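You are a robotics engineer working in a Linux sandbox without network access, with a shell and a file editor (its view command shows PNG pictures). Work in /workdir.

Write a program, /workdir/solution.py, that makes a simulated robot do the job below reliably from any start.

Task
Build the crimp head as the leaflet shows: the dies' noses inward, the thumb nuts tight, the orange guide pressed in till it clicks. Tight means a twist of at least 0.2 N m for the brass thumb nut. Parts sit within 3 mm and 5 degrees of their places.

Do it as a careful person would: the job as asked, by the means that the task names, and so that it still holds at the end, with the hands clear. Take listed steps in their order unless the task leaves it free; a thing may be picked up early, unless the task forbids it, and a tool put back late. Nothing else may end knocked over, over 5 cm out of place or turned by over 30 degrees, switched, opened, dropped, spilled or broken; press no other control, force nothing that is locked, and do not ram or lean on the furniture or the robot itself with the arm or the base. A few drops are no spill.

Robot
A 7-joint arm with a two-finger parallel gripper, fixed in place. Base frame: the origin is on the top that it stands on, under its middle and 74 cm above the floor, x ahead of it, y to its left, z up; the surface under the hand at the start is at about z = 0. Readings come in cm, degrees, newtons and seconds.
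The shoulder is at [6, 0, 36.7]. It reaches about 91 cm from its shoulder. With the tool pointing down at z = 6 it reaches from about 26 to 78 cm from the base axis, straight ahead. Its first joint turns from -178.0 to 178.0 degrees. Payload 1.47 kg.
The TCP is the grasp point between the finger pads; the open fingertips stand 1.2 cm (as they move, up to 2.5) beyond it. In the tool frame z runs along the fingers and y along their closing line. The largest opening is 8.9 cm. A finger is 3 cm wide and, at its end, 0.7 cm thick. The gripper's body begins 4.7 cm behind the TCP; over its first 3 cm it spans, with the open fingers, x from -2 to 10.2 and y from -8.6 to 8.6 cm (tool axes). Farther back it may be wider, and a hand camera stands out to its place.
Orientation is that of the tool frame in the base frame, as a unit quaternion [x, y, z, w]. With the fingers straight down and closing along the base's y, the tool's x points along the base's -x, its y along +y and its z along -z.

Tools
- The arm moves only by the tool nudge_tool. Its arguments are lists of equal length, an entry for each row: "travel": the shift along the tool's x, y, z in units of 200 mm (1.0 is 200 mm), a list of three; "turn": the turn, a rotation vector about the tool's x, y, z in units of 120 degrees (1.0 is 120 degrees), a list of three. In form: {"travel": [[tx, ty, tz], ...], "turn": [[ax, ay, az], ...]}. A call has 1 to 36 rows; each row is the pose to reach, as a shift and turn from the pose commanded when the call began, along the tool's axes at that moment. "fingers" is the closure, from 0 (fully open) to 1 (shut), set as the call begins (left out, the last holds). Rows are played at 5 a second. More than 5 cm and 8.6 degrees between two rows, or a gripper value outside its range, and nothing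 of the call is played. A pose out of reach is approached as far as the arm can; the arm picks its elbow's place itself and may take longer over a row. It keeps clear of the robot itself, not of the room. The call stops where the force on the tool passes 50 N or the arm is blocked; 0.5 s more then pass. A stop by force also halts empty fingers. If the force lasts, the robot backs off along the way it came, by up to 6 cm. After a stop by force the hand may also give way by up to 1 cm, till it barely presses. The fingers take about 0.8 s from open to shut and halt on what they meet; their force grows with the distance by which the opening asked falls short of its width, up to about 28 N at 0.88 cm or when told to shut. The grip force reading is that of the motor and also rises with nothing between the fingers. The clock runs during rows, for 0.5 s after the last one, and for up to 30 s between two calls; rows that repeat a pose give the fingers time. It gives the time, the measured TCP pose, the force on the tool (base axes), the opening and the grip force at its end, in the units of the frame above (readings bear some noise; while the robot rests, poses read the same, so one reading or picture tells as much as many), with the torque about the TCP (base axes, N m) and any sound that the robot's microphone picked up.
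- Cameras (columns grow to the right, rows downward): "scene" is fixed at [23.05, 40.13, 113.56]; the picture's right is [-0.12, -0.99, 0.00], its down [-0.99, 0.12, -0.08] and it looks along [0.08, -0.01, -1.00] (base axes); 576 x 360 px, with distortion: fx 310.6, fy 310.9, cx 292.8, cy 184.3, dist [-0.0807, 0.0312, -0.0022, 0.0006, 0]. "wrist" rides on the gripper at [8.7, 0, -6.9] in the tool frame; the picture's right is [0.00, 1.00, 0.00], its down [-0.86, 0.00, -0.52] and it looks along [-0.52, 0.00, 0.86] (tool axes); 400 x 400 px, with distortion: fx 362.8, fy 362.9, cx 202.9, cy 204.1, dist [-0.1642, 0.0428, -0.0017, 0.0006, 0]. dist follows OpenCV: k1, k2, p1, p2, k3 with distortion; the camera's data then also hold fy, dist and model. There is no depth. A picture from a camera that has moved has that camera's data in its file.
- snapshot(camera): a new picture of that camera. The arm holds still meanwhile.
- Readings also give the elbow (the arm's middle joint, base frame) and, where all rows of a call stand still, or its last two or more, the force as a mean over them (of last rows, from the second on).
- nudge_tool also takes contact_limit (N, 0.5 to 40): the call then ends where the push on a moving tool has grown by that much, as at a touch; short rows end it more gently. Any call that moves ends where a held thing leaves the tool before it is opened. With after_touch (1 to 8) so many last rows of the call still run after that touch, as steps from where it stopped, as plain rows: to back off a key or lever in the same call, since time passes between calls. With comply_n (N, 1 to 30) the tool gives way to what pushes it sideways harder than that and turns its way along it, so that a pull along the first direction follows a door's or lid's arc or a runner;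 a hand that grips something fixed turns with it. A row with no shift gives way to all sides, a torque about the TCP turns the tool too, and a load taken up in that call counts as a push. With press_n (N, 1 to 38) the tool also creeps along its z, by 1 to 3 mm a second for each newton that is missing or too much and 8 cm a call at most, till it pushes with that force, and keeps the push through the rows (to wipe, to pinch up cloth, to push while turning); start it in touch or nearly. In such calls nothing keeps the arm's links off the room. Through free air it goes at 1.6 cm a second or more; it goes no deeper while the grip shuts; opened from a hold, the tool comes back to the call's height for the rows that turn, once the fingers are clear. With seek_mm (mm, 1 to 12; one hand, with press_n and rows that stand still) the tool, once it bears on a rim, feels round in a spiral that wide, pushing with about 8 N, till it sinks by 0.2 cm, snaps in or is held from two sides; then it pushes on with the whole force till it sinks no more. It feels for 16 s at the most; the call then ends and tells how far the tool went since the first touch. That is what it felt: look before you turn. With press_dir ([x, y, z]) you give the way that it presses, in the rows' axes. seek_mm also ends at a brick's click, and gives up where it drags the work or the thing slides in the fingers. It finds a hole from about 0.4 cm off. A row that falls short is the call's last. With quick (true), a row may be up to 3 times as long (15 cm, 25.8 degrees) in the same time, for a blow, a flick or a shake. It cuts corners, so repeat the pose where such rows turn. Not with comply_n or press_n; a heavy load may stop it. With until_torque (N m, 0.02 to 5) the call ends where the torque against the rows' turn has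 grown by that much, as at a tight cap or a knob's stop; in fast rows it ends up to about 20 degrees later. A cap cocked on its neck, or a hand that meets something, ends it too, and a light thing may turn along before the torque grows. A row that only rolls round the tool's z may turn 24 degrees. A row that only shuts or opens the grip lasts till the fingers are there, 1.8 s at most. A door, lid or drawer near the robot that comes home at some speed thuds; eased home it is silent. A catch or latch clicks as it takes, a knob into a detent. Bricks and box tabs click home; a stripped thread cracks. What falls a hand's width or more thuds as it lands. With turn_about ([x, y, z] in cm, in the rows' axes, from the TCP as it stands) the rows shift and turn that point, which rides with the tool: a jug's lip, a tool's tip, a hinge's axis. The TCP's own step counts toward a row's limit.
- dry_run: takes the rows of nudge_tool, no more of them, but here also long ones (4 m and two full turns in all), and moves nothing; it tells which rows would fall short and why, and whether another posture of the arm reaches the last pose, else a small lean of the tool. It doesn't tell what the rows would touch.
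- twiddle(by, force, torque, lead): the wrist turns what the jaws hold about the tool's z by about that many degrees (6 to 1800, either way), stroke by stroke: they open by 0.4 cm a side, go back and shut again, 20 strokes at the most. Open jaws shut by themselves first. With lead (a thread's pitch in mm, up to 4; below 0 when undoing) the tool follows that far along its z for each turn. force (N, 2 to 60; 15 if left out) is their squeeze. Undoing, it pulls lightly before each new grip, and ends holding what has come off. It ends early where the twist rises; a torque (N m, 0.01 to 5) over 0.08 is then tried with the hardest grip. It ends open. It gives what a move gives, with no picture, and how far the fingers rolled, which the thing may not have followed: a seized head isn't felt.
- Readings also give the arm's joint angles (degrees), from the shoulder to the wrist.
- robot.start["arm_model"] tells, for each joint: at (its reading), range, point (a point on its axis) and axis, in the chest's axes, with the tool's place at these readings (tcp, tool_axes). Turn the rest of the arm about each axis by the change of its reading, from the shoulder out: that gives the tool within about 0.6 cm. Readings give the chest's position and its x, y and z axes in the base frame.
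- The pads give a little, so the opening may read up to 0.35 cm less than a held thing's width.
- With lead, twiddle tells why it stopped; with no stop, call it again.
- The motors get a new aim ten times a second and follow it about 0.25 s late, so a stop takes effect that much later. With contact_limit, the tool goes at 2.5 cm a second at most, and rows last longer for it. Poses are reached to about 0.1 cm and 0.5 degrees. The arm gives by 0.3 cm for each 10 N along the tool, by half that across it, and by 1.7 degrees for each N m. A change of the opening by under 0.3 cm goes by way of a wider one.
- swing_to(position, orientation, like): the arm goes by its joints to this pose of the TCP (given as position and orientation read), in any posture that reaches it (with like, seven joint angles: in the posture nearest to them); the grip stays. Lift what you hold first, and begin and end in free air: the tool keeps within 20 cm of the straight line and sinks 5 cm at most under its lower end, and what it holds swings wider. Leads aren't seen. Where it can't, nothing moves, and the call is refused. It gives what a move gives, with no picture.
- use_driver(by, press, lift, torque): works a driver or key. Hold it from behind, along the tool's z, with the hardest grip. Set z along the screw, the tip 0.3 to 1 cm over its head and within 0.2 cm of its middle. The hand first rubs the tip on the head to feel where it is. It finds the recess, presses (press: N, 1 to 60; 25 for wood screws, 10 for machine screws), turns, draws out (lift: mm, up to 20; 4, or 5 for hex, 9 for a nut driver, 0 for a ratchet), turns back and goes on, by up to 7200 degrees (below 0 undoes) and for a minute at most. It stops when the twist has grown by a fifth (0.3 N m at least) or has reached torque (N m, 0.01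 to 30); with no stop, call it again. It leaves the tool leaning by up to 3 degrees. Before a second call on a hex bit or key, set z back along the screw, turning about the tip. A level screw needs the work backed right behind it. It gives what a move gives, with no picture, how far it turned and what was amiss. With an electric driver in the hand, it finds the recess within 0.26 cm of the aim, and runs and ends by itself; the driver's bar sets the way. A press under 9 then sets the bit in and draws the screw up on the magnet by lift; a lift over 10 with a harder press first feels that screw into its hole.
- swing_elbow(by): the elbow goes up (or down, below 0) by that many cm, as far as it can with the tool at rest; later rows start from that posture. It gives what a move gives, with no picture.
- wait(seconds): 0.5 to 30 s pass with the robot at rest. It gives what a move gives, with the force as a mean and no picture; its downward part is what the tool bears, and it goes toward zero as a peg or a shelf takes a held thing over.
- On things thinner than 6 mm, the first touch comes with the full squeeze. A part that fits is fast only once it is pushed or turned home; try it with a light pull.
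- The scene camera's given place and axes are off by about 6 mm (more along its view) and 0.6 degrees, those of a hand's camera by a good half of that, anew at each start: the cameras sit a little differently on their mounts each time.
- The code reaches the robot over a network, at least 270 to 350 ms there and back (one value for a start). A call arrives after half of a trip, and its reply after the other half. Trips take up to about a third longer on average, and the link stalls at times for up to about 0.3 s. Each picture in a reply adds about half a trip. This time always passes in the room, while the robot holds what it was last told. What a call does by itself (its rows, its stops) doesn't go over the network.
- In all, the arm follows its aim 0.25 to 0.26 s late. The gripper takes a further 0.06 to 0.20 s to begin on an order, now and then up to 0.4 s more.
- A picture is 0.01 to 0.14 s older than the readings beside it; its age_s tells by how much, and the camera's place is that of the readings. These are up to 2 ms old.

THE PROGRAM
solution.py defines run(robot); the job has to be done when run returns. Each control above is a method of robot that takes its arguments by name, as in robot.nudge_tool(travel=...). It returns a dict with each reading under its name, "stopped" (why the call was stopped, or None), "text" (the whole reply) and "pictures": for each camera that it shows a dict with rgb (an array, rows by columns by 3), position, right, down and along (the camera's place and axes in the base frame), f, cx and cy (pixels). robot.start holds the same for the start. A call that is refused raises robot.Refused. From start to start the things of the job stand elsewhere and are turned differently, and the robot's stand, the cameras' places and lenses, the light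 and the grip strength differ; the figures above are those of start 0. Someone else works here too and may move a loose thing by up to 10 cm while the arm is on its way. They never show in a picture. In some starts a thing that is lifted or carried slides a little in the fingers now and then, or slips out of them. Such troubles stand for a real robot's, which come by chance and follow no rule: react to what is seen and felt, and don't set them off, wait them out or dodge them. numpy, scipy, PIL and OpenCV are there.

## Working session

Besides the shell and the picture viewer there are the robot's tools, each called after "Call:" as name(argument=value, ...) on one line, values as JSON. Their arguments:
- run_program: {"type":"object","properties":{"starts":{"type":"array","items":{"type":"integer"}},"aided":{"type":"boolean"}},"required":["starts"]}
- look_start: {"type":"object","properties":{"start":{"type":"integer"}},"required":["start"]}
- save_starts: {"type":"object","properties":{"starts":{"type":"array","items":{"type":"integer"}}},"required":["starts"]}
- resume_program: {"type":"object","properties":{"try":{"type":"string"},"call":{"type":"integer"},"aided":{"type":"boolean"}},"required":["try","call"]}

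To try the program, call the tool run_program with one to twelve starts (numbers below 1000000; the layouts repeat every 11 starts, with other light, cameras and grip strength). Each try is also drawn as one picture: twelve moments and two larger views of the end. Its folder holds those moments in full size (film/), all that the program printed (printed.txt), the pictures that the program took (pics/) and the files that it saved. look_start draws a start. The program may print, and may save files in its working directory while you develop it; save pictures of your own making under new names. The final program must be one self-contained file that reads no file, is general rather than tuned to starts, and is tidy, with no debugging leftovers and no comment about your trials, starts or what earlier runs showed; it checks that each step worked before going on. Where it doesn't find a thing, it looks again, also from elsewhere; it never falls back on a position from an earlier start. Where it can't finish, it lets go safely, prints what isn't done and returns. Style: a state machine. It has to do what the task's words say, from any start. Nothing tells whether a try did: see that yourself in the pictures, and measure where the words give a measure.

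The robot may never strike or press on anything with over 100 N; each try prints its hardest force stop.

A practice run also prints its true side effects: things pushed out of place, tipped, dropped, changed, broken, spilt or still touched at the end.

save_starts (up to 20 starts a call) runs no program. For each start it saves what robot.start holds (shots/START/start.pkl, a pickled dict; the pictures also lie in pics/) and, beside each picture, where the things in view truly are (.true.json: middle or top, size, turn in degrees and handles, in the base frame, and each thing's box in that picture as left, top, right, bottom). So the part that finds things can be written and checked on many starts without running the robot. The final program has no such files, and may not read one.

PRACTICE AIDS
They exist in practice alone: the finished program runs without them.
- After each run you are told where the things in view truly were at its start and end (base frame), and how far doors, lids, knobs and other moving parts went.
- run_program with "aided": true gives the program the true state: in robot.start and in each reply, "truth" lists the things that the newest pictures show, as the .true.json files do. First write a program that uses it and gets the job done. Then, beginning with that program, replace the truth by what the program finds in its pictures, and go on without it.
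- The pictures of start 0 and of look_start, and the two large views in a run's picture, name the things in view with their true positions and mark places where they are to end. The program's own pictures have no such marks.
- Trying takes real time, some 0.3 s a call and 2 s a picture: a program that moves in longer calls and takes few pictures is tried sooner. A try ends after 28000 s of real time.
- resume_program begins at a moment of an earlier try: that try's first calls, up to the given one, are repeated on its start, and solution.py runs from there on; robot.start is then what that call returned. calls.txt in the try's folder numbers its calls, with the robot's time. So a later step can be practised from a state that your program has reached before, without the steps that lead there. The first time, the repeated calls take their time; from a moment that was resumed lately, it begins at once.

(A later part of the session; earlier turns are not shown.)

View /workdir/view/a.png

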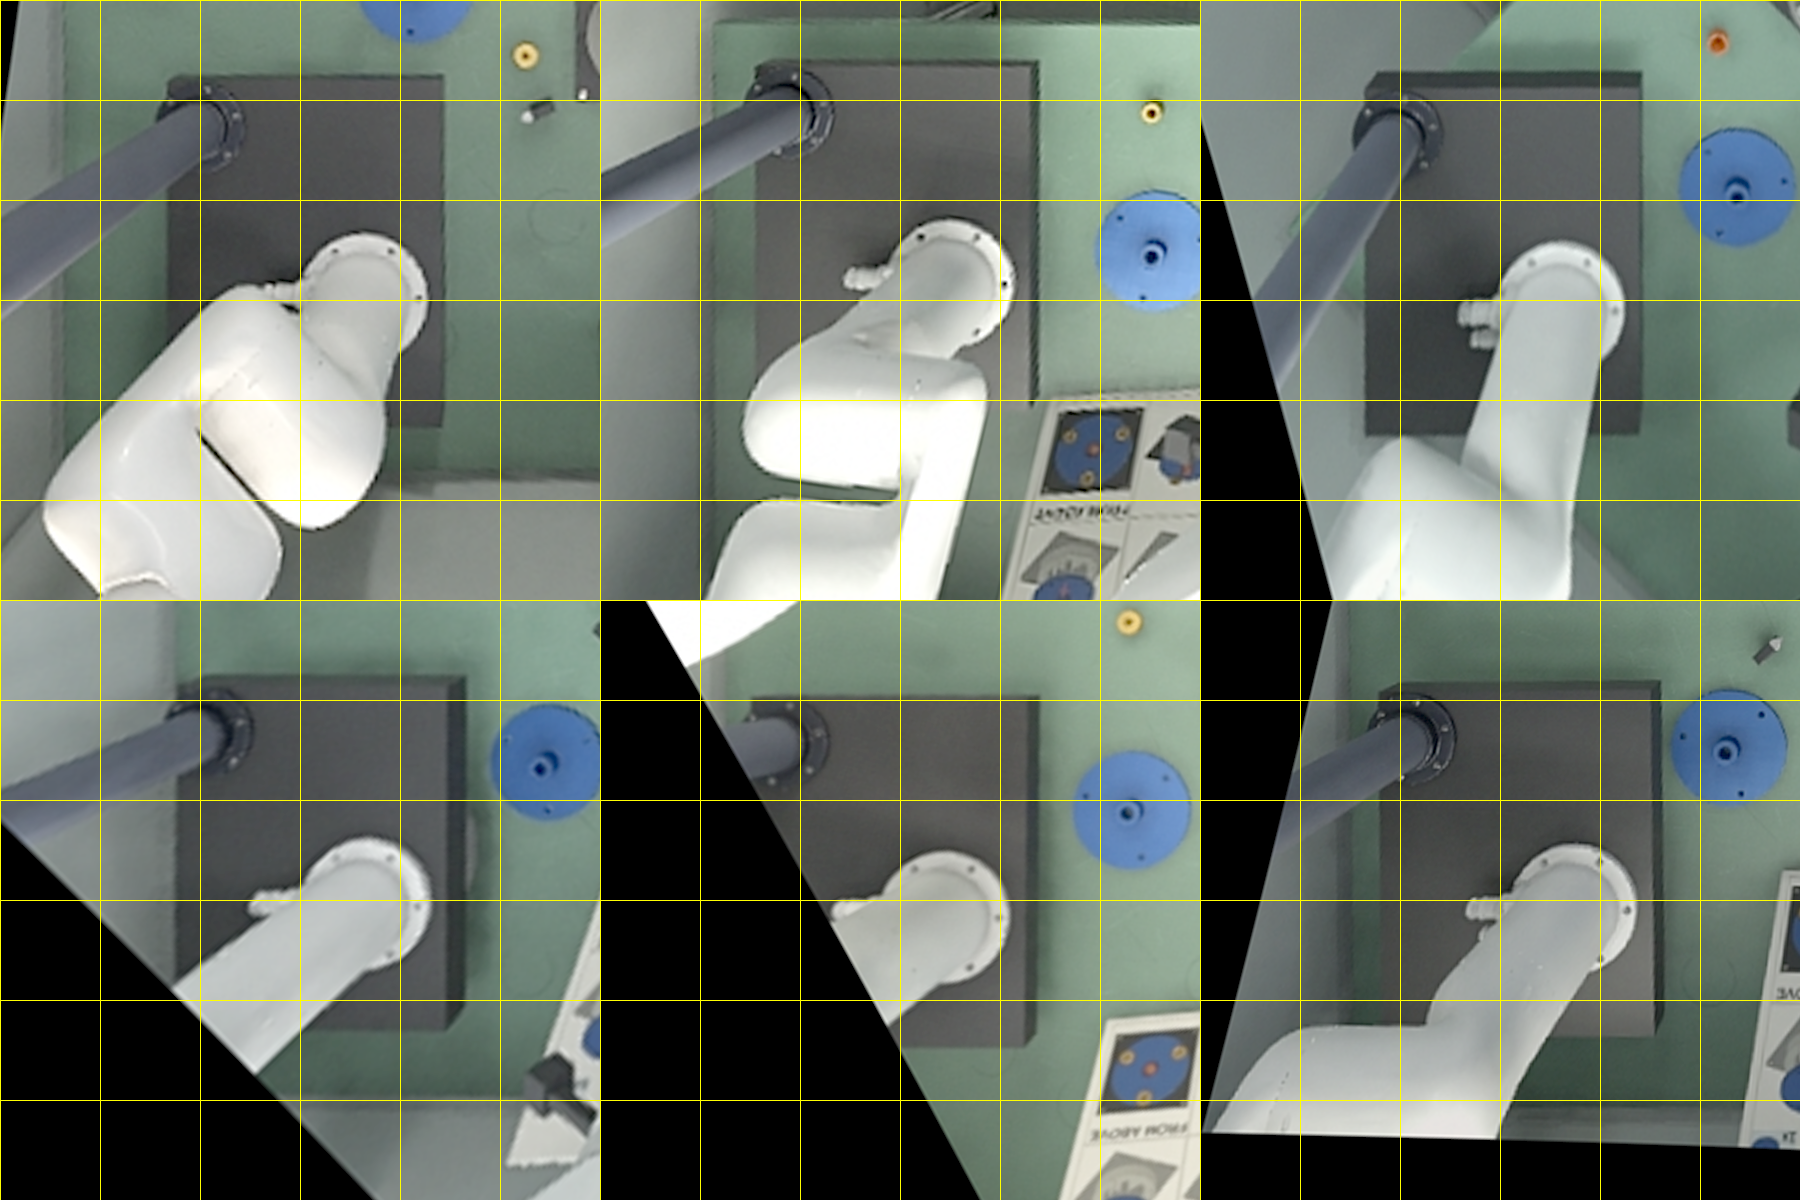

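```bash
cd /workdir; cat > dev/lib1.py <<'E'
import numpy as np, pickle, cv2
from scipy.spatial.transform import Rotation as Rot
CAM_P=np.array([8.65,0,-6.9]); CAM_R=np.array([[0,1,0],[-0.8561,0,-0.5167],[-0.5167,0,0.8561]]).T
def Rz(a): return Rot.from_euler('z',a,degrees=True).as_matrix()
def Ry(a): return Rot.from_euler('y',a,degrees=True).as_matrix()
def Rx(a): return Rot.from_euler('x',a,degrees=True).as_matrix()
DOWN=np.diag([-1.,1,-1])
def down(yaw,lean=0):
    return Rz(yaw)@Ry(-lean)@DOWN
def rod(a,t):
    K=np.array([[0,-a[2],a[1]],[a[2],0,-a[0]],[-a[1],a[0],0]]);return np.eye(3)+np.sin(t)*K+(1-np.cos(t))*K@K
class Kin:
    def __init__(s,st):
        m=st['arm_model'];s.m=m;s.c=np.array(st['chest position']);s.ax=np.array(m['axis']);s.ax/=np.linalg.norm(s.ax,axis=1)[:,None]
        s.pt=np.array(m['point'])+s.c;s.at=np.array(m['at']);s.rng=np.array(m['range']);s.tcp=np.array(m['tcp'])+s.c;s.R=Rot.from_matrix(np.array(m['tool_axes']).T).as_matrix()
    def fk(s,q):
        R=np.eye(3);t=np.zeros(3);P=[];A=[]
        for i in range(7):
            a=R@s.ax[i];p=R@s.pt[i]+t;P.append(p);A.append(a)
            Q=rod(a,np.radians(q[i]-s.at[i]));R=Q@R;t=Q@(t-p)+p
        return np.array(P),np.array(A),R@s.tcp+t,R@s.R
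    def ik(s,p,R):
        az=np.degrees(np.arctan2(p[1],p[0]-6));yaw=np.degrees(np.arctan2(-R[0,1],R[1,1]))
        q=np.array([az,20,0,110,0,50,(az-yaw)%360-180.])
        for it in range(80):
            P,A,t,Q=s.fk(q)
            e=np.r_[p-t,20*Rot.from_matrix(R@Q.T).as_rotvec()]
            J=np.vstack([np.cross(A,t-P).T,20*A.T])
            w=.3 if it<60 else .05
            J=np.vstack([J,np.eye(7)[[2,4]]*[[w],[w/2]]]);e2=np.r_[e,-w*np.radians(q[2]),-w/2*np.radians(q[4])]
            d=np.degrees(np.linalg.solve(J.T@J+.05*np.eye(7),J.T@e2));d*=min(1,15/max(abs(d).max(),1e-9))
            q=q+d;q[6]=(q[6]+180)%360-180;q[:6]=np.clip(q[:6],s.rng[:6,0],s.rng[:6,1]);q[3]=max(q[3],24)
        return q,np.linalg.norm(e)
class Arm:
    def __init__(s,robot):
        s.r=robot; s.last=robot.start; s.k=Kin(robot.start) if 'arm_model' in robot.start else None
        s.p=np.array(robot.start['position'],float); s.R=Rot.from_quat(robot.start['orientation']).as_matrix(); s.n=0
    def meas(s):
        return np.array(s.last['position']),Rot.from_quat(s.last['orientation']).as_matrix()
    def rows(s,p,R,step=4.5,ang=8):
        d=s.R.T@(np.array(p)-s.p); rv=Rot.from_matrix(s.R.T@R).as_rotvec(degrees=True)
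        n=int(max(1,np.ceil(np.linalg.norm(d)/step),np.ceil(np.linalg.norm(rv)/ang)))
        return [list(d*(i+1)/n/20) for i in range(n)],[list(rv*(i+1)/n/120) for i in range(n)]
    def go(s,p,R=None,step=4.5,ang=8,hold=0,**k):
        R=s.R if R is None else R
        t,u=s.rows(p,R,step,ang)
        t+=[t[-1]]*hold;u+=[u[-1]]*hold
        s.last=s.r.nudge_tool(travel=t,turn=u,**k)
        s.p=np.array(p,float); s.R=R
        if s.last['stopped']:
            print('STOP',s.last['stopped']); s.p,s.R=s.meas()
        return s.last
    def swing(s,p,R):
        q,e=s.k.ik(np.array(p,float),R)
        s.last=s.r.swing_to(position=list(map(float,p)),orientation=list(Rot.from_matrix(R).as_quat()),like=list(q))
        s.p=np.array(p,float); s.R=R
        print('swing',np.round(p,1),np.round(q),round(e,2),s.last['joint angles'],s.last['position'],s.last['time'])
        if s.last['stopped']:
            print('STOP',s.last['text']); s.p,s.R=s.meas()
        return s.last
    def dry(s,p,R):
        t,u=s.rows(p,R,1000,1000)
        return s.r.dry_run(travel=t,turn=u)
    def snap(s,name,cam='wrist'):
        r=s.r.snapshot(camera=cam); r['last']=s.last; r['cmd']=(s.p,s.R)
        pickle.dump(r,open(name+'.pkl','wb'))
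        return r
    def look(s,target,dist,yaw,elev):
        R=down(yaw,(90-elev)-31.11)
        along=R@CAM_R[:,2]
        c=np.array(target)-along*dist
        return c-R@CAM_P,R
E
cat > dev/ex2.py <<'E'
def run(robot):
    a=Arm(robot)
    H=np.array([35.4,25.1,2.5]);az=40
    r=a.swing([35,25,25],down(az+180)); print(r['text'])
    i=0
    for dy,d,e in [(180,20,85),(180,20,59),(135,20,59),(90,20,59),(45,20,59),(15,20,59),(15,24,80),(90,22,85),(180,32,70),(-135,20,59),(-90,20,59),(-90,22,85),(-45,20,59),(-15,20,59),(-60,22,40),(-120,22,42)]:
        p,R=a.look(H,d,az+dy,e)
        if abs(dy)==135 and dy<0: a.swing(p+[0,0,6],R);a.go(p,R)
        else:
            a.go(p,R,hold=1)
        print(i,a.last['joint angles'],np.round(a.last['position']-p,2),np.round(Rot.from_matrix(a.meas()[1]@R.T).as_rotvec(degrees=True),2))
        a.snap('h%d'%i);i+=1
    a.go([35,25,22])
    # parts
    for n,t in [('cover',[10.1,30.3,1]),('guide',[20.7,34.2,1.2]),('nut',[19.5,42.7,.8]),('bush',[9.3,46.9,1.2]),('die',[31.7,42.3,1.7])]:
        az=np.degrees(np.arctan2(t[1],t[0]-6))
        for j,(dy,d,e) in enumerate([(180,16,80),(120,16,59),(-120,17,45)]):
            p,R=a.look(t,d+(5 if n=='cover' else 0),az+dy,e)
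            try:
                a.go([a.p[0],a.p[1],max(a.p[2],15)]);a.swing([p[0],p[1],max(p[2],15)],R);a.go(p,R)
                a.snap('%s%d'%(n,j))
            except robot.Refused as e: print('refused',e)
    a.go([a.p[0],a.p[1],20])
    a.swing([35,5,15],down(180))
    a.swing([30,3,10],down(180))
    for f in (0.5,0.7,0.85,1):
        r=a.go([30,3,3.6],down(180),fingers=f,hold=4); w=r['width']
        a.snap('f%d'%(f*100))
        r=a.go([30,3,1.6],step=.1,contact_limit=3); print('touch',f,w,r['text'])
        a.go([30,3,4],down(180))
    a.go([30,3,20],down(180),fingers=0)
    for p,yaw,lean in [([19,9.7,3.3],180,0),([19,9.7,3.3],180,10),([19,9.7,3.3],180,20),([19,9.7,3.3],180,30),([20.2,5.3,3.3],180,0),([20.2,5.3,3.3],180,15),([24,0,3.3],180,0),([27,0,3.3],180,0),([77,0,3.3],180,0),([80,0,3.3],180,0),([84,0,3.3],180,-20)]:
        r=a.dry(p,down(yaw,lean));print(p,yaw,lean,{k:v for k,v in r.items() if k not in('truth','pictures')},np.round(a.k.ik(np.array(p),down(yaw,lean))[0]))
E
cat dev/lib1.py dev/ex2.py > solution.py
```

```text
(no output)
```

Call:
run_program(starts=[0])

```text
start 0: the program ran to its end; ended at 176 s after 126 calls; force stops 0; side effects: none; picture: runs/004_start0/film.png
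truly, at the start (base frame, cm): brass nest bush middle [9.3, 46.9, 1.2], turned -53.0 degrees; crimp die middle [59.1, 43.0, 1.7], turned -167.0 degrees; crimp die middle [31.7, 42.3, 1.7], turned 179.0 degrees; crimp die middle [66.9, 39.5, 1.7], turned -27.0 degrees; crimp die middle [44.0, 41.6, 1.7], turned 104.0 degrees; crimp die middle [37.4, 39.6, 1.7], turned -161.0 degrees; crimp die middle [23.4, 16.9, 1.7], turned 21.0 degrees; blue head cover middle [10.1, 30.3, 1.1], turned 174.0 degrees; brass thumb nut middle [63.6, 19.7, 0.8], turned -109.0 degrees; brass thumb nut middle [22.1, 22.6, 0.8], turned -112.0 degrees; brass thumb nut middle [19.5, 42.7, 0.8], turned 85.0 degrees; orange sleeve guide middle [20.7, 34.2, 1.2], turned -44.0 degrees; leaflet middle [53.1, -9.7, 13.3], turned -163.0 degrees
truly, at the end (base frame, cm): brass nest bush middle [9.3, 46.9, 1.2], turned -53.0 degrees; crimp die middle [59.1, 43.0, 1.7], turned -167.0 degrees; crimp die middle [31.7, 42.3, 1.7], turned 179.0 degrees; crimp die middle [66.9, 39.5, 1.7], turned -27.0 degrees; crimp die middle [44.0, 41.6, 1.7], turned 104.0 degrees; crimp die middle [37.4, 39.6, 1.7], turned -161.0 degrees; crimp die middle [23.4, 16.9, 1.7], turned 21.0 degrees; blue head cover middle [10.1, 30.3, 1.1], turned 174.0 degrees; brass thumb nut middle [63.6, 19.7, 0.8], turned -109.0 degrees; brass thumb nut middle [22.1, 22.6, 0.8], turned -112.0 degrees; brass thumb nut middle [19.5, 42.7, 0.8], turned 85.0 degrees; orange sleeve guide middle [20.7, 34.2, 1.2], turned -44.0 degrees; leaflet middle [53.1, -9.7, 13.3], turned -163.0 degrees
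 the row's line, as far along as the tool got
touch 1 0.0 time: 169.0
position: [30.03, 3.01, 2.43]
orientation: [1.0, -0.001, 0.0, 0.0]
wrist_force: [0.4, 0.4, 0.5]
torque: [-0.03, -0.01, -0.02]
width: 0.0
finger_force: 22.7
joint angles: [5.9, 20.9, 2.3, 169.8, 4.4, -10.6, 3.9]
elbow: [21.48, 1.67, 62.3]
joints allow a turn about the tool's z of: [240.0, -260.0]
chest position: [0.01, -0.0, 36.71]
chest axes: [[1.0, 0.0, 0.0], [0.0, 1.0, 0.0], [0.0, 0.0, 1.0]]
stopped in row 14: the force on the tool changed by as much as was asked; the commanded pose now lies on the row's line, as far along as the tool got
[19, 9.7, 3.3] 180 0 {'stopped': None, 'text': 'every row is in reach', 'every row is in reach': ''} [ 37.  19.   0. 181.  -0. -23.  37.]
[19, 9.7, 3.3] 180 10 {'stopped': None, 'text': 'every row is in reach', 'every row is in reach': ''} [ 12.  15.  10. 178. -18.  -4.  39.]
[19, 9.7, 3.3] 180 20 {'stopped': None, 'text': 'every row is in reach', 'every row is in reach': ''} [ 25.  14.   9. 170.  36.  15.  -2.]
[19, 9.7, 3.3] 180 30 {'stopped': None, 'text': 'every row is in reach', 'every row is in reach': ''} [ 21.  18.   5. 163.  25.  28.   2.]
[20.2, 5.3, 3.3] 180 0 {'stopped': None, 'text': 'every row is in reach', 'every row is in reach': ''} [ 20.  20.   0. 181.  -0. -25.  20.]
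[20.2, 5.3, 3.3] 180 15 {'stopped': None, 'text': 'every row is in reach', 'every row is in reach': ''} [ -2.  13.  15. 176.  -0.   5.  14.]
[24, 0, 3.3] 180 0 {'stopped': None, 'text': 'every row is in reach', 'every row is in reach': ''} [ -0.  18.   0. 181.  -0. -19.   0.]
[27, 0, 3.3] 180 0 {'stopped': None, 'text': 'every row is in reach', 'every row is in reach': ''} [ -0.  17.   0. 176.  -0. -13.   0.]
[77, 0, 3.3] 180 0 {'stopped': None, 'text': 'every row is in reach', 'every row is in reach': ''} [-0. 77.  0. 42.  0. 61.  0.]
[80, 0, 3.3] 180 0 {'stopped': None, 'text': 'would fall short: row 1 (row 1: the arm is stretched; short by 2.1 cm and 0.0 degrees; no clear posture reaches the last pose from here; it does with the tool turned by [0.0, -30.0, 0.0] degrees about the base axes)', 'would fall short': 'row 1 (row 1: the arm is stretched; short by 2.1 cm and 0.0 degrees; no clear posture reaches the last pose from here; it does with the tool turned by [0.0, -30.0, 0.0] degrees about the base axes)'} [-0. 95.  0. 24. -0. 79.  0.]
[84, 0, 3.3] 180 -20 {'stopped': None, 'text': 'every row is in reach', 'every row is in reach': ''} [-0. 80.  0. 45.  0. 36. -0.]
```

```bash
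cd /workdir; ls runs; grep -v -E "^(chest|elbow|orientation|torque|joints allow)" runs/004_start0/printed.txt | cut -c1-220 | head -95
```

```text
002_start1
003_start10
004_start0
swing [35 25 25] [ 41. -10.  -0. 142.   0.  49.   1.] 0.0 [37.2, -10.5, 3.5, 141.9, 0.7, 48.6, 0.3] [34.99, 24.97, 24.98] 4.1
time: 4.1
position: [34.99, 24.97, 24.98]
wrist_force: [0.2, 0.8, -0.7]
width: 8.88
finger_force: 0.2
joint angles: [37.2, -10.5, 3.5, 141.9, 0.7, 48.6, 0.3]
0 [34.2, 7.4, 8.0, 170.6, 4.4, -24.2, -2.7] [-0.09  0.06 -0.04] [ 0.09 -0.07  0.11]
1 [55.8, 10.7, -14.7, 143.2, 6.2, 26.4, -4.1] [-0.05 -0.1  -0.05] [-0.03 -0.02 -0.01]
2 [60.0, 10.4, -20.2, 144.2, 8.1, 26.1, 37.8] [-0.07 -0.03 -0.03] [ 0.12 -0.01  0.07]
3 [65.0, 9.1, -25.7, 146.4, 8.9, 25.5, 81.8] [-0.04 -0.01 -0.08] [ 0.04 -0.03 -0.16]
4 [70.4, 7.4, -30.4, 148.6, 8.9, 25.3, 127.1] [0.02 0.01 0.02] [0.12 0.15 0.06]
5 [79.2, 7.4, -37.7, 149.4, 11.1, 25.1, 156.7] [-0.01  0.01 -0.02] [ 0.19 -0.01  0.03]
6 [78.0, 20.5, -36.3, 122.7, 7.9, 61.6, 161.1] [ 0.02  0.   -0.03] [ 0.   -0.06  0.12]
7 [85.9, 12.0, -30.4, 139.8, -29.6, 41.1, 130.0] [-0.08  0.02 -0.05] [-0.04  0.11  0.06]
8 [89.1, -12.3, -49.2, 144.4, -16.8, 33.5, 12.9] [-0.04 -0.01 -0.  ] [ 0.02 -0.12  0.07]
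swing [35.5 26.8 18.7] [ 42.   0.   0. 143.   0.  37. -43.] 0.0 [52.3, 0.4, -10.1, 142.4, 0.3, 37.3, -43.0] [35.57, 26.79, 18.71] 31.4
9 [51.4, 10.1, -8.9, 143.8, 3.5, 26.4, -45.5] [ 0.05 -0.01 -0.04] [-0.19  0.09  0.06]
10 [45.5, 8.0, -2.4, 146.4, 0.6, 25.5, -87.3] [-0.02 -0.    0.02] [-0.13 -0.17 -0.16]
11 [26.3, 10.2, -0.6, 139.4, 37.8, 44.1, -135.2] [-0.03 -0.04  0.02] [-0.12  0.09  0.11]
12 [38.9, 6.3, 3.4, 148.9, -0.5, 24.7, -132.3] [-0.07  0.06  0.04] [ 0.22 -0.12  0.07]
13 [34.7, 5.7, 6.1, 149.7, -0.9, 24.6, -163.4] [ 0.03 -0.02  0.05] [ 0.27 -0.05 -0.04]
14 [49.9, 3.8, 3.8, 152.5, -46.6, 25.7, -63.5] [ 0.05  0.03 -0.01] [-0.18 -0.02 -0.  ]
15 [53.3, 18.4, -0.5, 128.1, -17.0, 46.6, -34.0] [-0.01  0.01 -0.01] [-0.25 -0.03 -0.07]
swing [ 9.8 28.4 15. ] [ 82. -18.   0. 181.  -0.  -6.   0.] 1.5 [76.2, -17.3, -4.8, 180.9, -29.3, -4.9, 18.6] [9.88, 28.41, 15.04] 54.8
swing [12.1 31.1 15. ] [ 79.  -8.   0. 160.  -0.  28.  57.] 0.0 [76.6, -7.5, 2.5, 159.9, 0.3, 27.6, 56.3] [12.11, 31.14, 14.99] 62.3
swing [ 5.7 33.7 15. ] [ 95.   2.  -0. 148. -15.  42. -35.] 0.0 [83.5, 1.5, 11.7, 147.6, -15.9, 41.5, -34.2] [5.71, 33.67, 15.01] 67.8
swing [19.6 31.6 15. ] [ 67.  -6.   0. 171.   0.  -6.   0.] 0.0 [67.3, -6.1, -0.2, 170.9, 1.0, -5.6, -0.5] [19.55, 31.69, 15.04] 72.4
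swing [20.3 34.2 15. ] [ 67.   1.  -0. 150.  -0.  29.  61.] 0.0 [55.9, 1.6, 11.3, 149.3, -0.6, 29.2, 61.0] [20.33, 34.18, 14.98] 77.6
swing [19.5 35.8 15. ] [ 75.   8.  -1. 139. -16.  42. -40.] 0.0 [70.1, 8.3, 4.0, 139.0, -17.5, 42.6, -38.7] [19.5, 35.83, 14.96] 83.8
swing [18.7 40.  15. ] [ 72.   5.  -0. 157.  -0.  -3.   0.] 0.0 [70.5, 5.4, 1.6, 156.6, -1.5, -3.1, 0.9] [18.64, 40.01, 14.99] 89.0
swing [19.1 42.6 15. ] [ 73.  13.  -0. 134.  -0.  33.  61.] 0.0 [71.4, 12.9, 1.5, 134.0, -0.6, 32.9, 60.8] [19.11, 42.58, 15.01] 94.4
swing [18.2 44.2 15. ] [ 80.  19.  -2. 123. -15.  47. -43.] 0.0 [80.1, 19.3, -1.2, 122.9, -15.0, 47.0, -42.4] [18.18, 44.12, 15.04] 101.1
swing [ 9.1 44.1 15. ] [ 86.   8.  -0. 152.  -0.  -2.   0.] 0.0 [86.6, 8.3, -1.0, 152.0, -2.6, -1.3, 2.3] [9.06, 44.11, 14.96] 106.1
swing [ 8.9 46.7 15. ] [ 86.  16.  -0. 129.  -0.  35.  61.] 0.0 [85.2, 16.2, 1.3, 129.1, -1.1, 34.6, 61.3] [8.99, 46.66, 14.98] 111.5
swing [ 7.7 48.  15. ] [ 94.  23.  -2. 118. -14.  49. -44.] 0.0 [92.2, 22.8, 0.1, 117.5, -15.0, 49.0, -43.0] [7.64, 48.03, 15.01] 117.7
swing [30.2 39.9 15. ] [ 59.  12.  -0. 147.  -0.   0.   0.] 0.0 [59.8, 11.6, -1.0, 147.1, 0.5, 0.0, -0.2] [30.26, 39.9, 15.02] 123.1
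swing [31.3 42.3 15. ] [ 59.  20.  -0. 123.  -0.  37.  61.] 0.0 [58.5, 20.1, 0.6, 122.9, -0.4, 37.1, 61.0] [31.35, 42.36, 15.06] 128.4
swing [30.8 44.  15. ] [ 66.  27.  -2. 112. -13.  51. -45.] 0.0 [64.3, 26.5, 0.5, 111.5, -14.9, 51.1, -43.5] [30.76, 44.03, 14.99] 134.7
swing [35  5 15] [ 10. -12.  -0. 164.   0.  28.  10.] 0.0 [9.9, -11.9, -0.2, 164.3, -0.1, 27.6, 9.8] [35.0, 4.98, 15.02] 140.4
swing [30  3 10] [  7.  -7.  -0. 175.   0.  13.   7.] 0.0 [8.5, -7.3, -1.8, 174.7, -0.6, 12.7, 7.4] [29.97, 2.96, 10.03] 141.9
STOP stopped in row 14: the force on the tool changed by as much as was asked; the commanded pose now lies on the row's line, as far along as the tool got
touch 0.5 4.49 time: 148.2
position: [30.06, 2.99, 2.37]
wrist_force: [-0.4, 0.5, 0.6]
width: 4.49
finger_force: 0.0
joint angles: [5.9, 21.1, 2.3, 169.6, 4.4, -10.7, 3.8]
stopped in row 14: the force on the tool changed by as much as was asked; the commanded pose now lies on the row's line, as far along as the tool got
STOP stopped in row 13: the force on the tool changed by as much as was asked; the commanded pose now lies on the row's line, as far along as the tool got
touch 0.7 2.68 time: 155.1
position: [29.94, 2.98, 2.52]
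wrist_force: [-0.9, -0.9, 0.6]
width: 2.68
finger_force: 0.0
joint angles: [5.9, 20.6, 2.3, 170.0, 4.4, -10.5, 3.9]
stopped in row 13: the force on the tool changed by as much as was asked; the commanded pose now lies on the row's line, as far along as the tool got
STOP stopped in row 13: the force on the tool changed by as much as was asked; the commanded pose now lies on the row's line, as far along as the tool got
touch 0.85 1.36 time: 161.9
position: [30.0, 3.03, 2.53]
wrist_force: [-0.5, -0.6, 0.4]
width: 1.36
finger_force: 0.0
joint angles: [6.0, 20.5, 2.3, 169.9, 4.3, -10.4, 3.6]
stopped in row 13: the force on the tool changed by as much as was asked; the commanded pose now lies on the row's line, as far along as the tool got
STOP stopped in row 14: the force on the tool changed by as much as was asked; the commanded pose now lies on the row's line, as far along as the tool got
touch 1 0.0 time: 169.0
position: [30.03, 3.01, 2.43]
wrist_force: [0.4, 0.4, 0.5]
width: 0.0
finger_force: 22.7
joint angles: [5.9, 20.9, 2.3, 169.8, 4.4, -10.6, 3.9]
stopped in row 14: the force on the tool changed by as much as was asked; the commanded pose now lies on the row's line, as far along as the tool got
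[19, 9.7, 3.3] 180 0 {'stopped': None, 'text': 'every row is in reach', 'every row is in reach': ''} [ 37.  19.   0. 181.  -0. -23.  37.]
[19, 9.7, 3.3] 180 10 {'stopped': None, 'text': 'every row is in reach', 'every row is in reach': ''} [ 12.  15.  10. 178. -18.  -4.  39.]
[19, 9.7, 3.3] 180 20 {'stopped': None, 'text': 'every row is in reach', 'every row is in reach': ''} [ 25.  14.   9. 170.  36.  15.  -2.]
[19, 9.7, 3.3] 180 30 {'stopped': None, 'text': 'every row is in reach', 'every row is in reach': ''} [ 21.  18.   5. 163.  25.  28.   2.]
[20.2, 5.3, 3.3] 180 0 {'stopped': None, 'text': 'every row is in reach', 'every row is in reach': ''} [ 20.  20.   0. 181.  -0. -25.  20.]
[20.2, 5.3, 3.3] 180 15 {'stopped': None, 'text': 'every row is in reach', 'every row is in reach': ''} [ -2.  13.  15. 176.  -0.   5.  14.]
[24, 0, 3.3] 180 0 {'stopped': None, 'text': 'every row is in reach', 'every row is in reach': ''} [ -0.  18.   0. 181.  -0. -19.   0.]
[27, 0, 3.3] 180 0 {'stopped': None, 'text': 'every row is in reach', 'every row is in reach': ''} [ -0.  17.   0. 176.  -0. -13.   0.]
[77, 0, 3.3] 180 0 {'stopped': None, 'text': 'every row is in reach', 'every row is in reach': ''} [-0. 77.  0. 42.  0. 61.  0.]
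[80, 0, 3.3] 180 0 {'stopped': None, 'text': 'would fall short: row 1 (row 1: the arm is stretched; short by 2.1 cm and 0.0 degrees; no clear posture reaches the last pose from here; it does with the tool turned by [0.0,
[84, 0, 3.3] 180 -20 {'stopped': None, 'text': 'every row is in reach', 'every row is in reach': ''} [-0. 80.  0. 45.  0. 36. -0.]
```

```bash
cd /workdir; python3 - <<'E'
import pickle,cv2,numpy as np
L=lambda n:pickle.load(open(f'runs/004_start0/{n}.pkl','rb'))['pictures']['wrist']['rgb'][:,:,::-1]
im=[L('h%d'%i) for i in range(16)]
cv2.imwrite('view/a.png',np.vstack([np.hstack(im[i*4:i*4+4]) for i in range(4)]))
import os
names=[f'{n}{j}' for n in('cover','guide','nut','bush','die') for j in range(3)]+['f50','f70','f85','f100']
im=[L(n) if os.path.exists(f'runs/004_start0/{n}.pkl') else im[0]*0 for n in names]+[im[0]*0]
cv2.imwrite('view/b.png',np.vstack([np.hstack(im[i*5:i*5+5]) for i in range(4)]))
E
```

```text
(no output)
```

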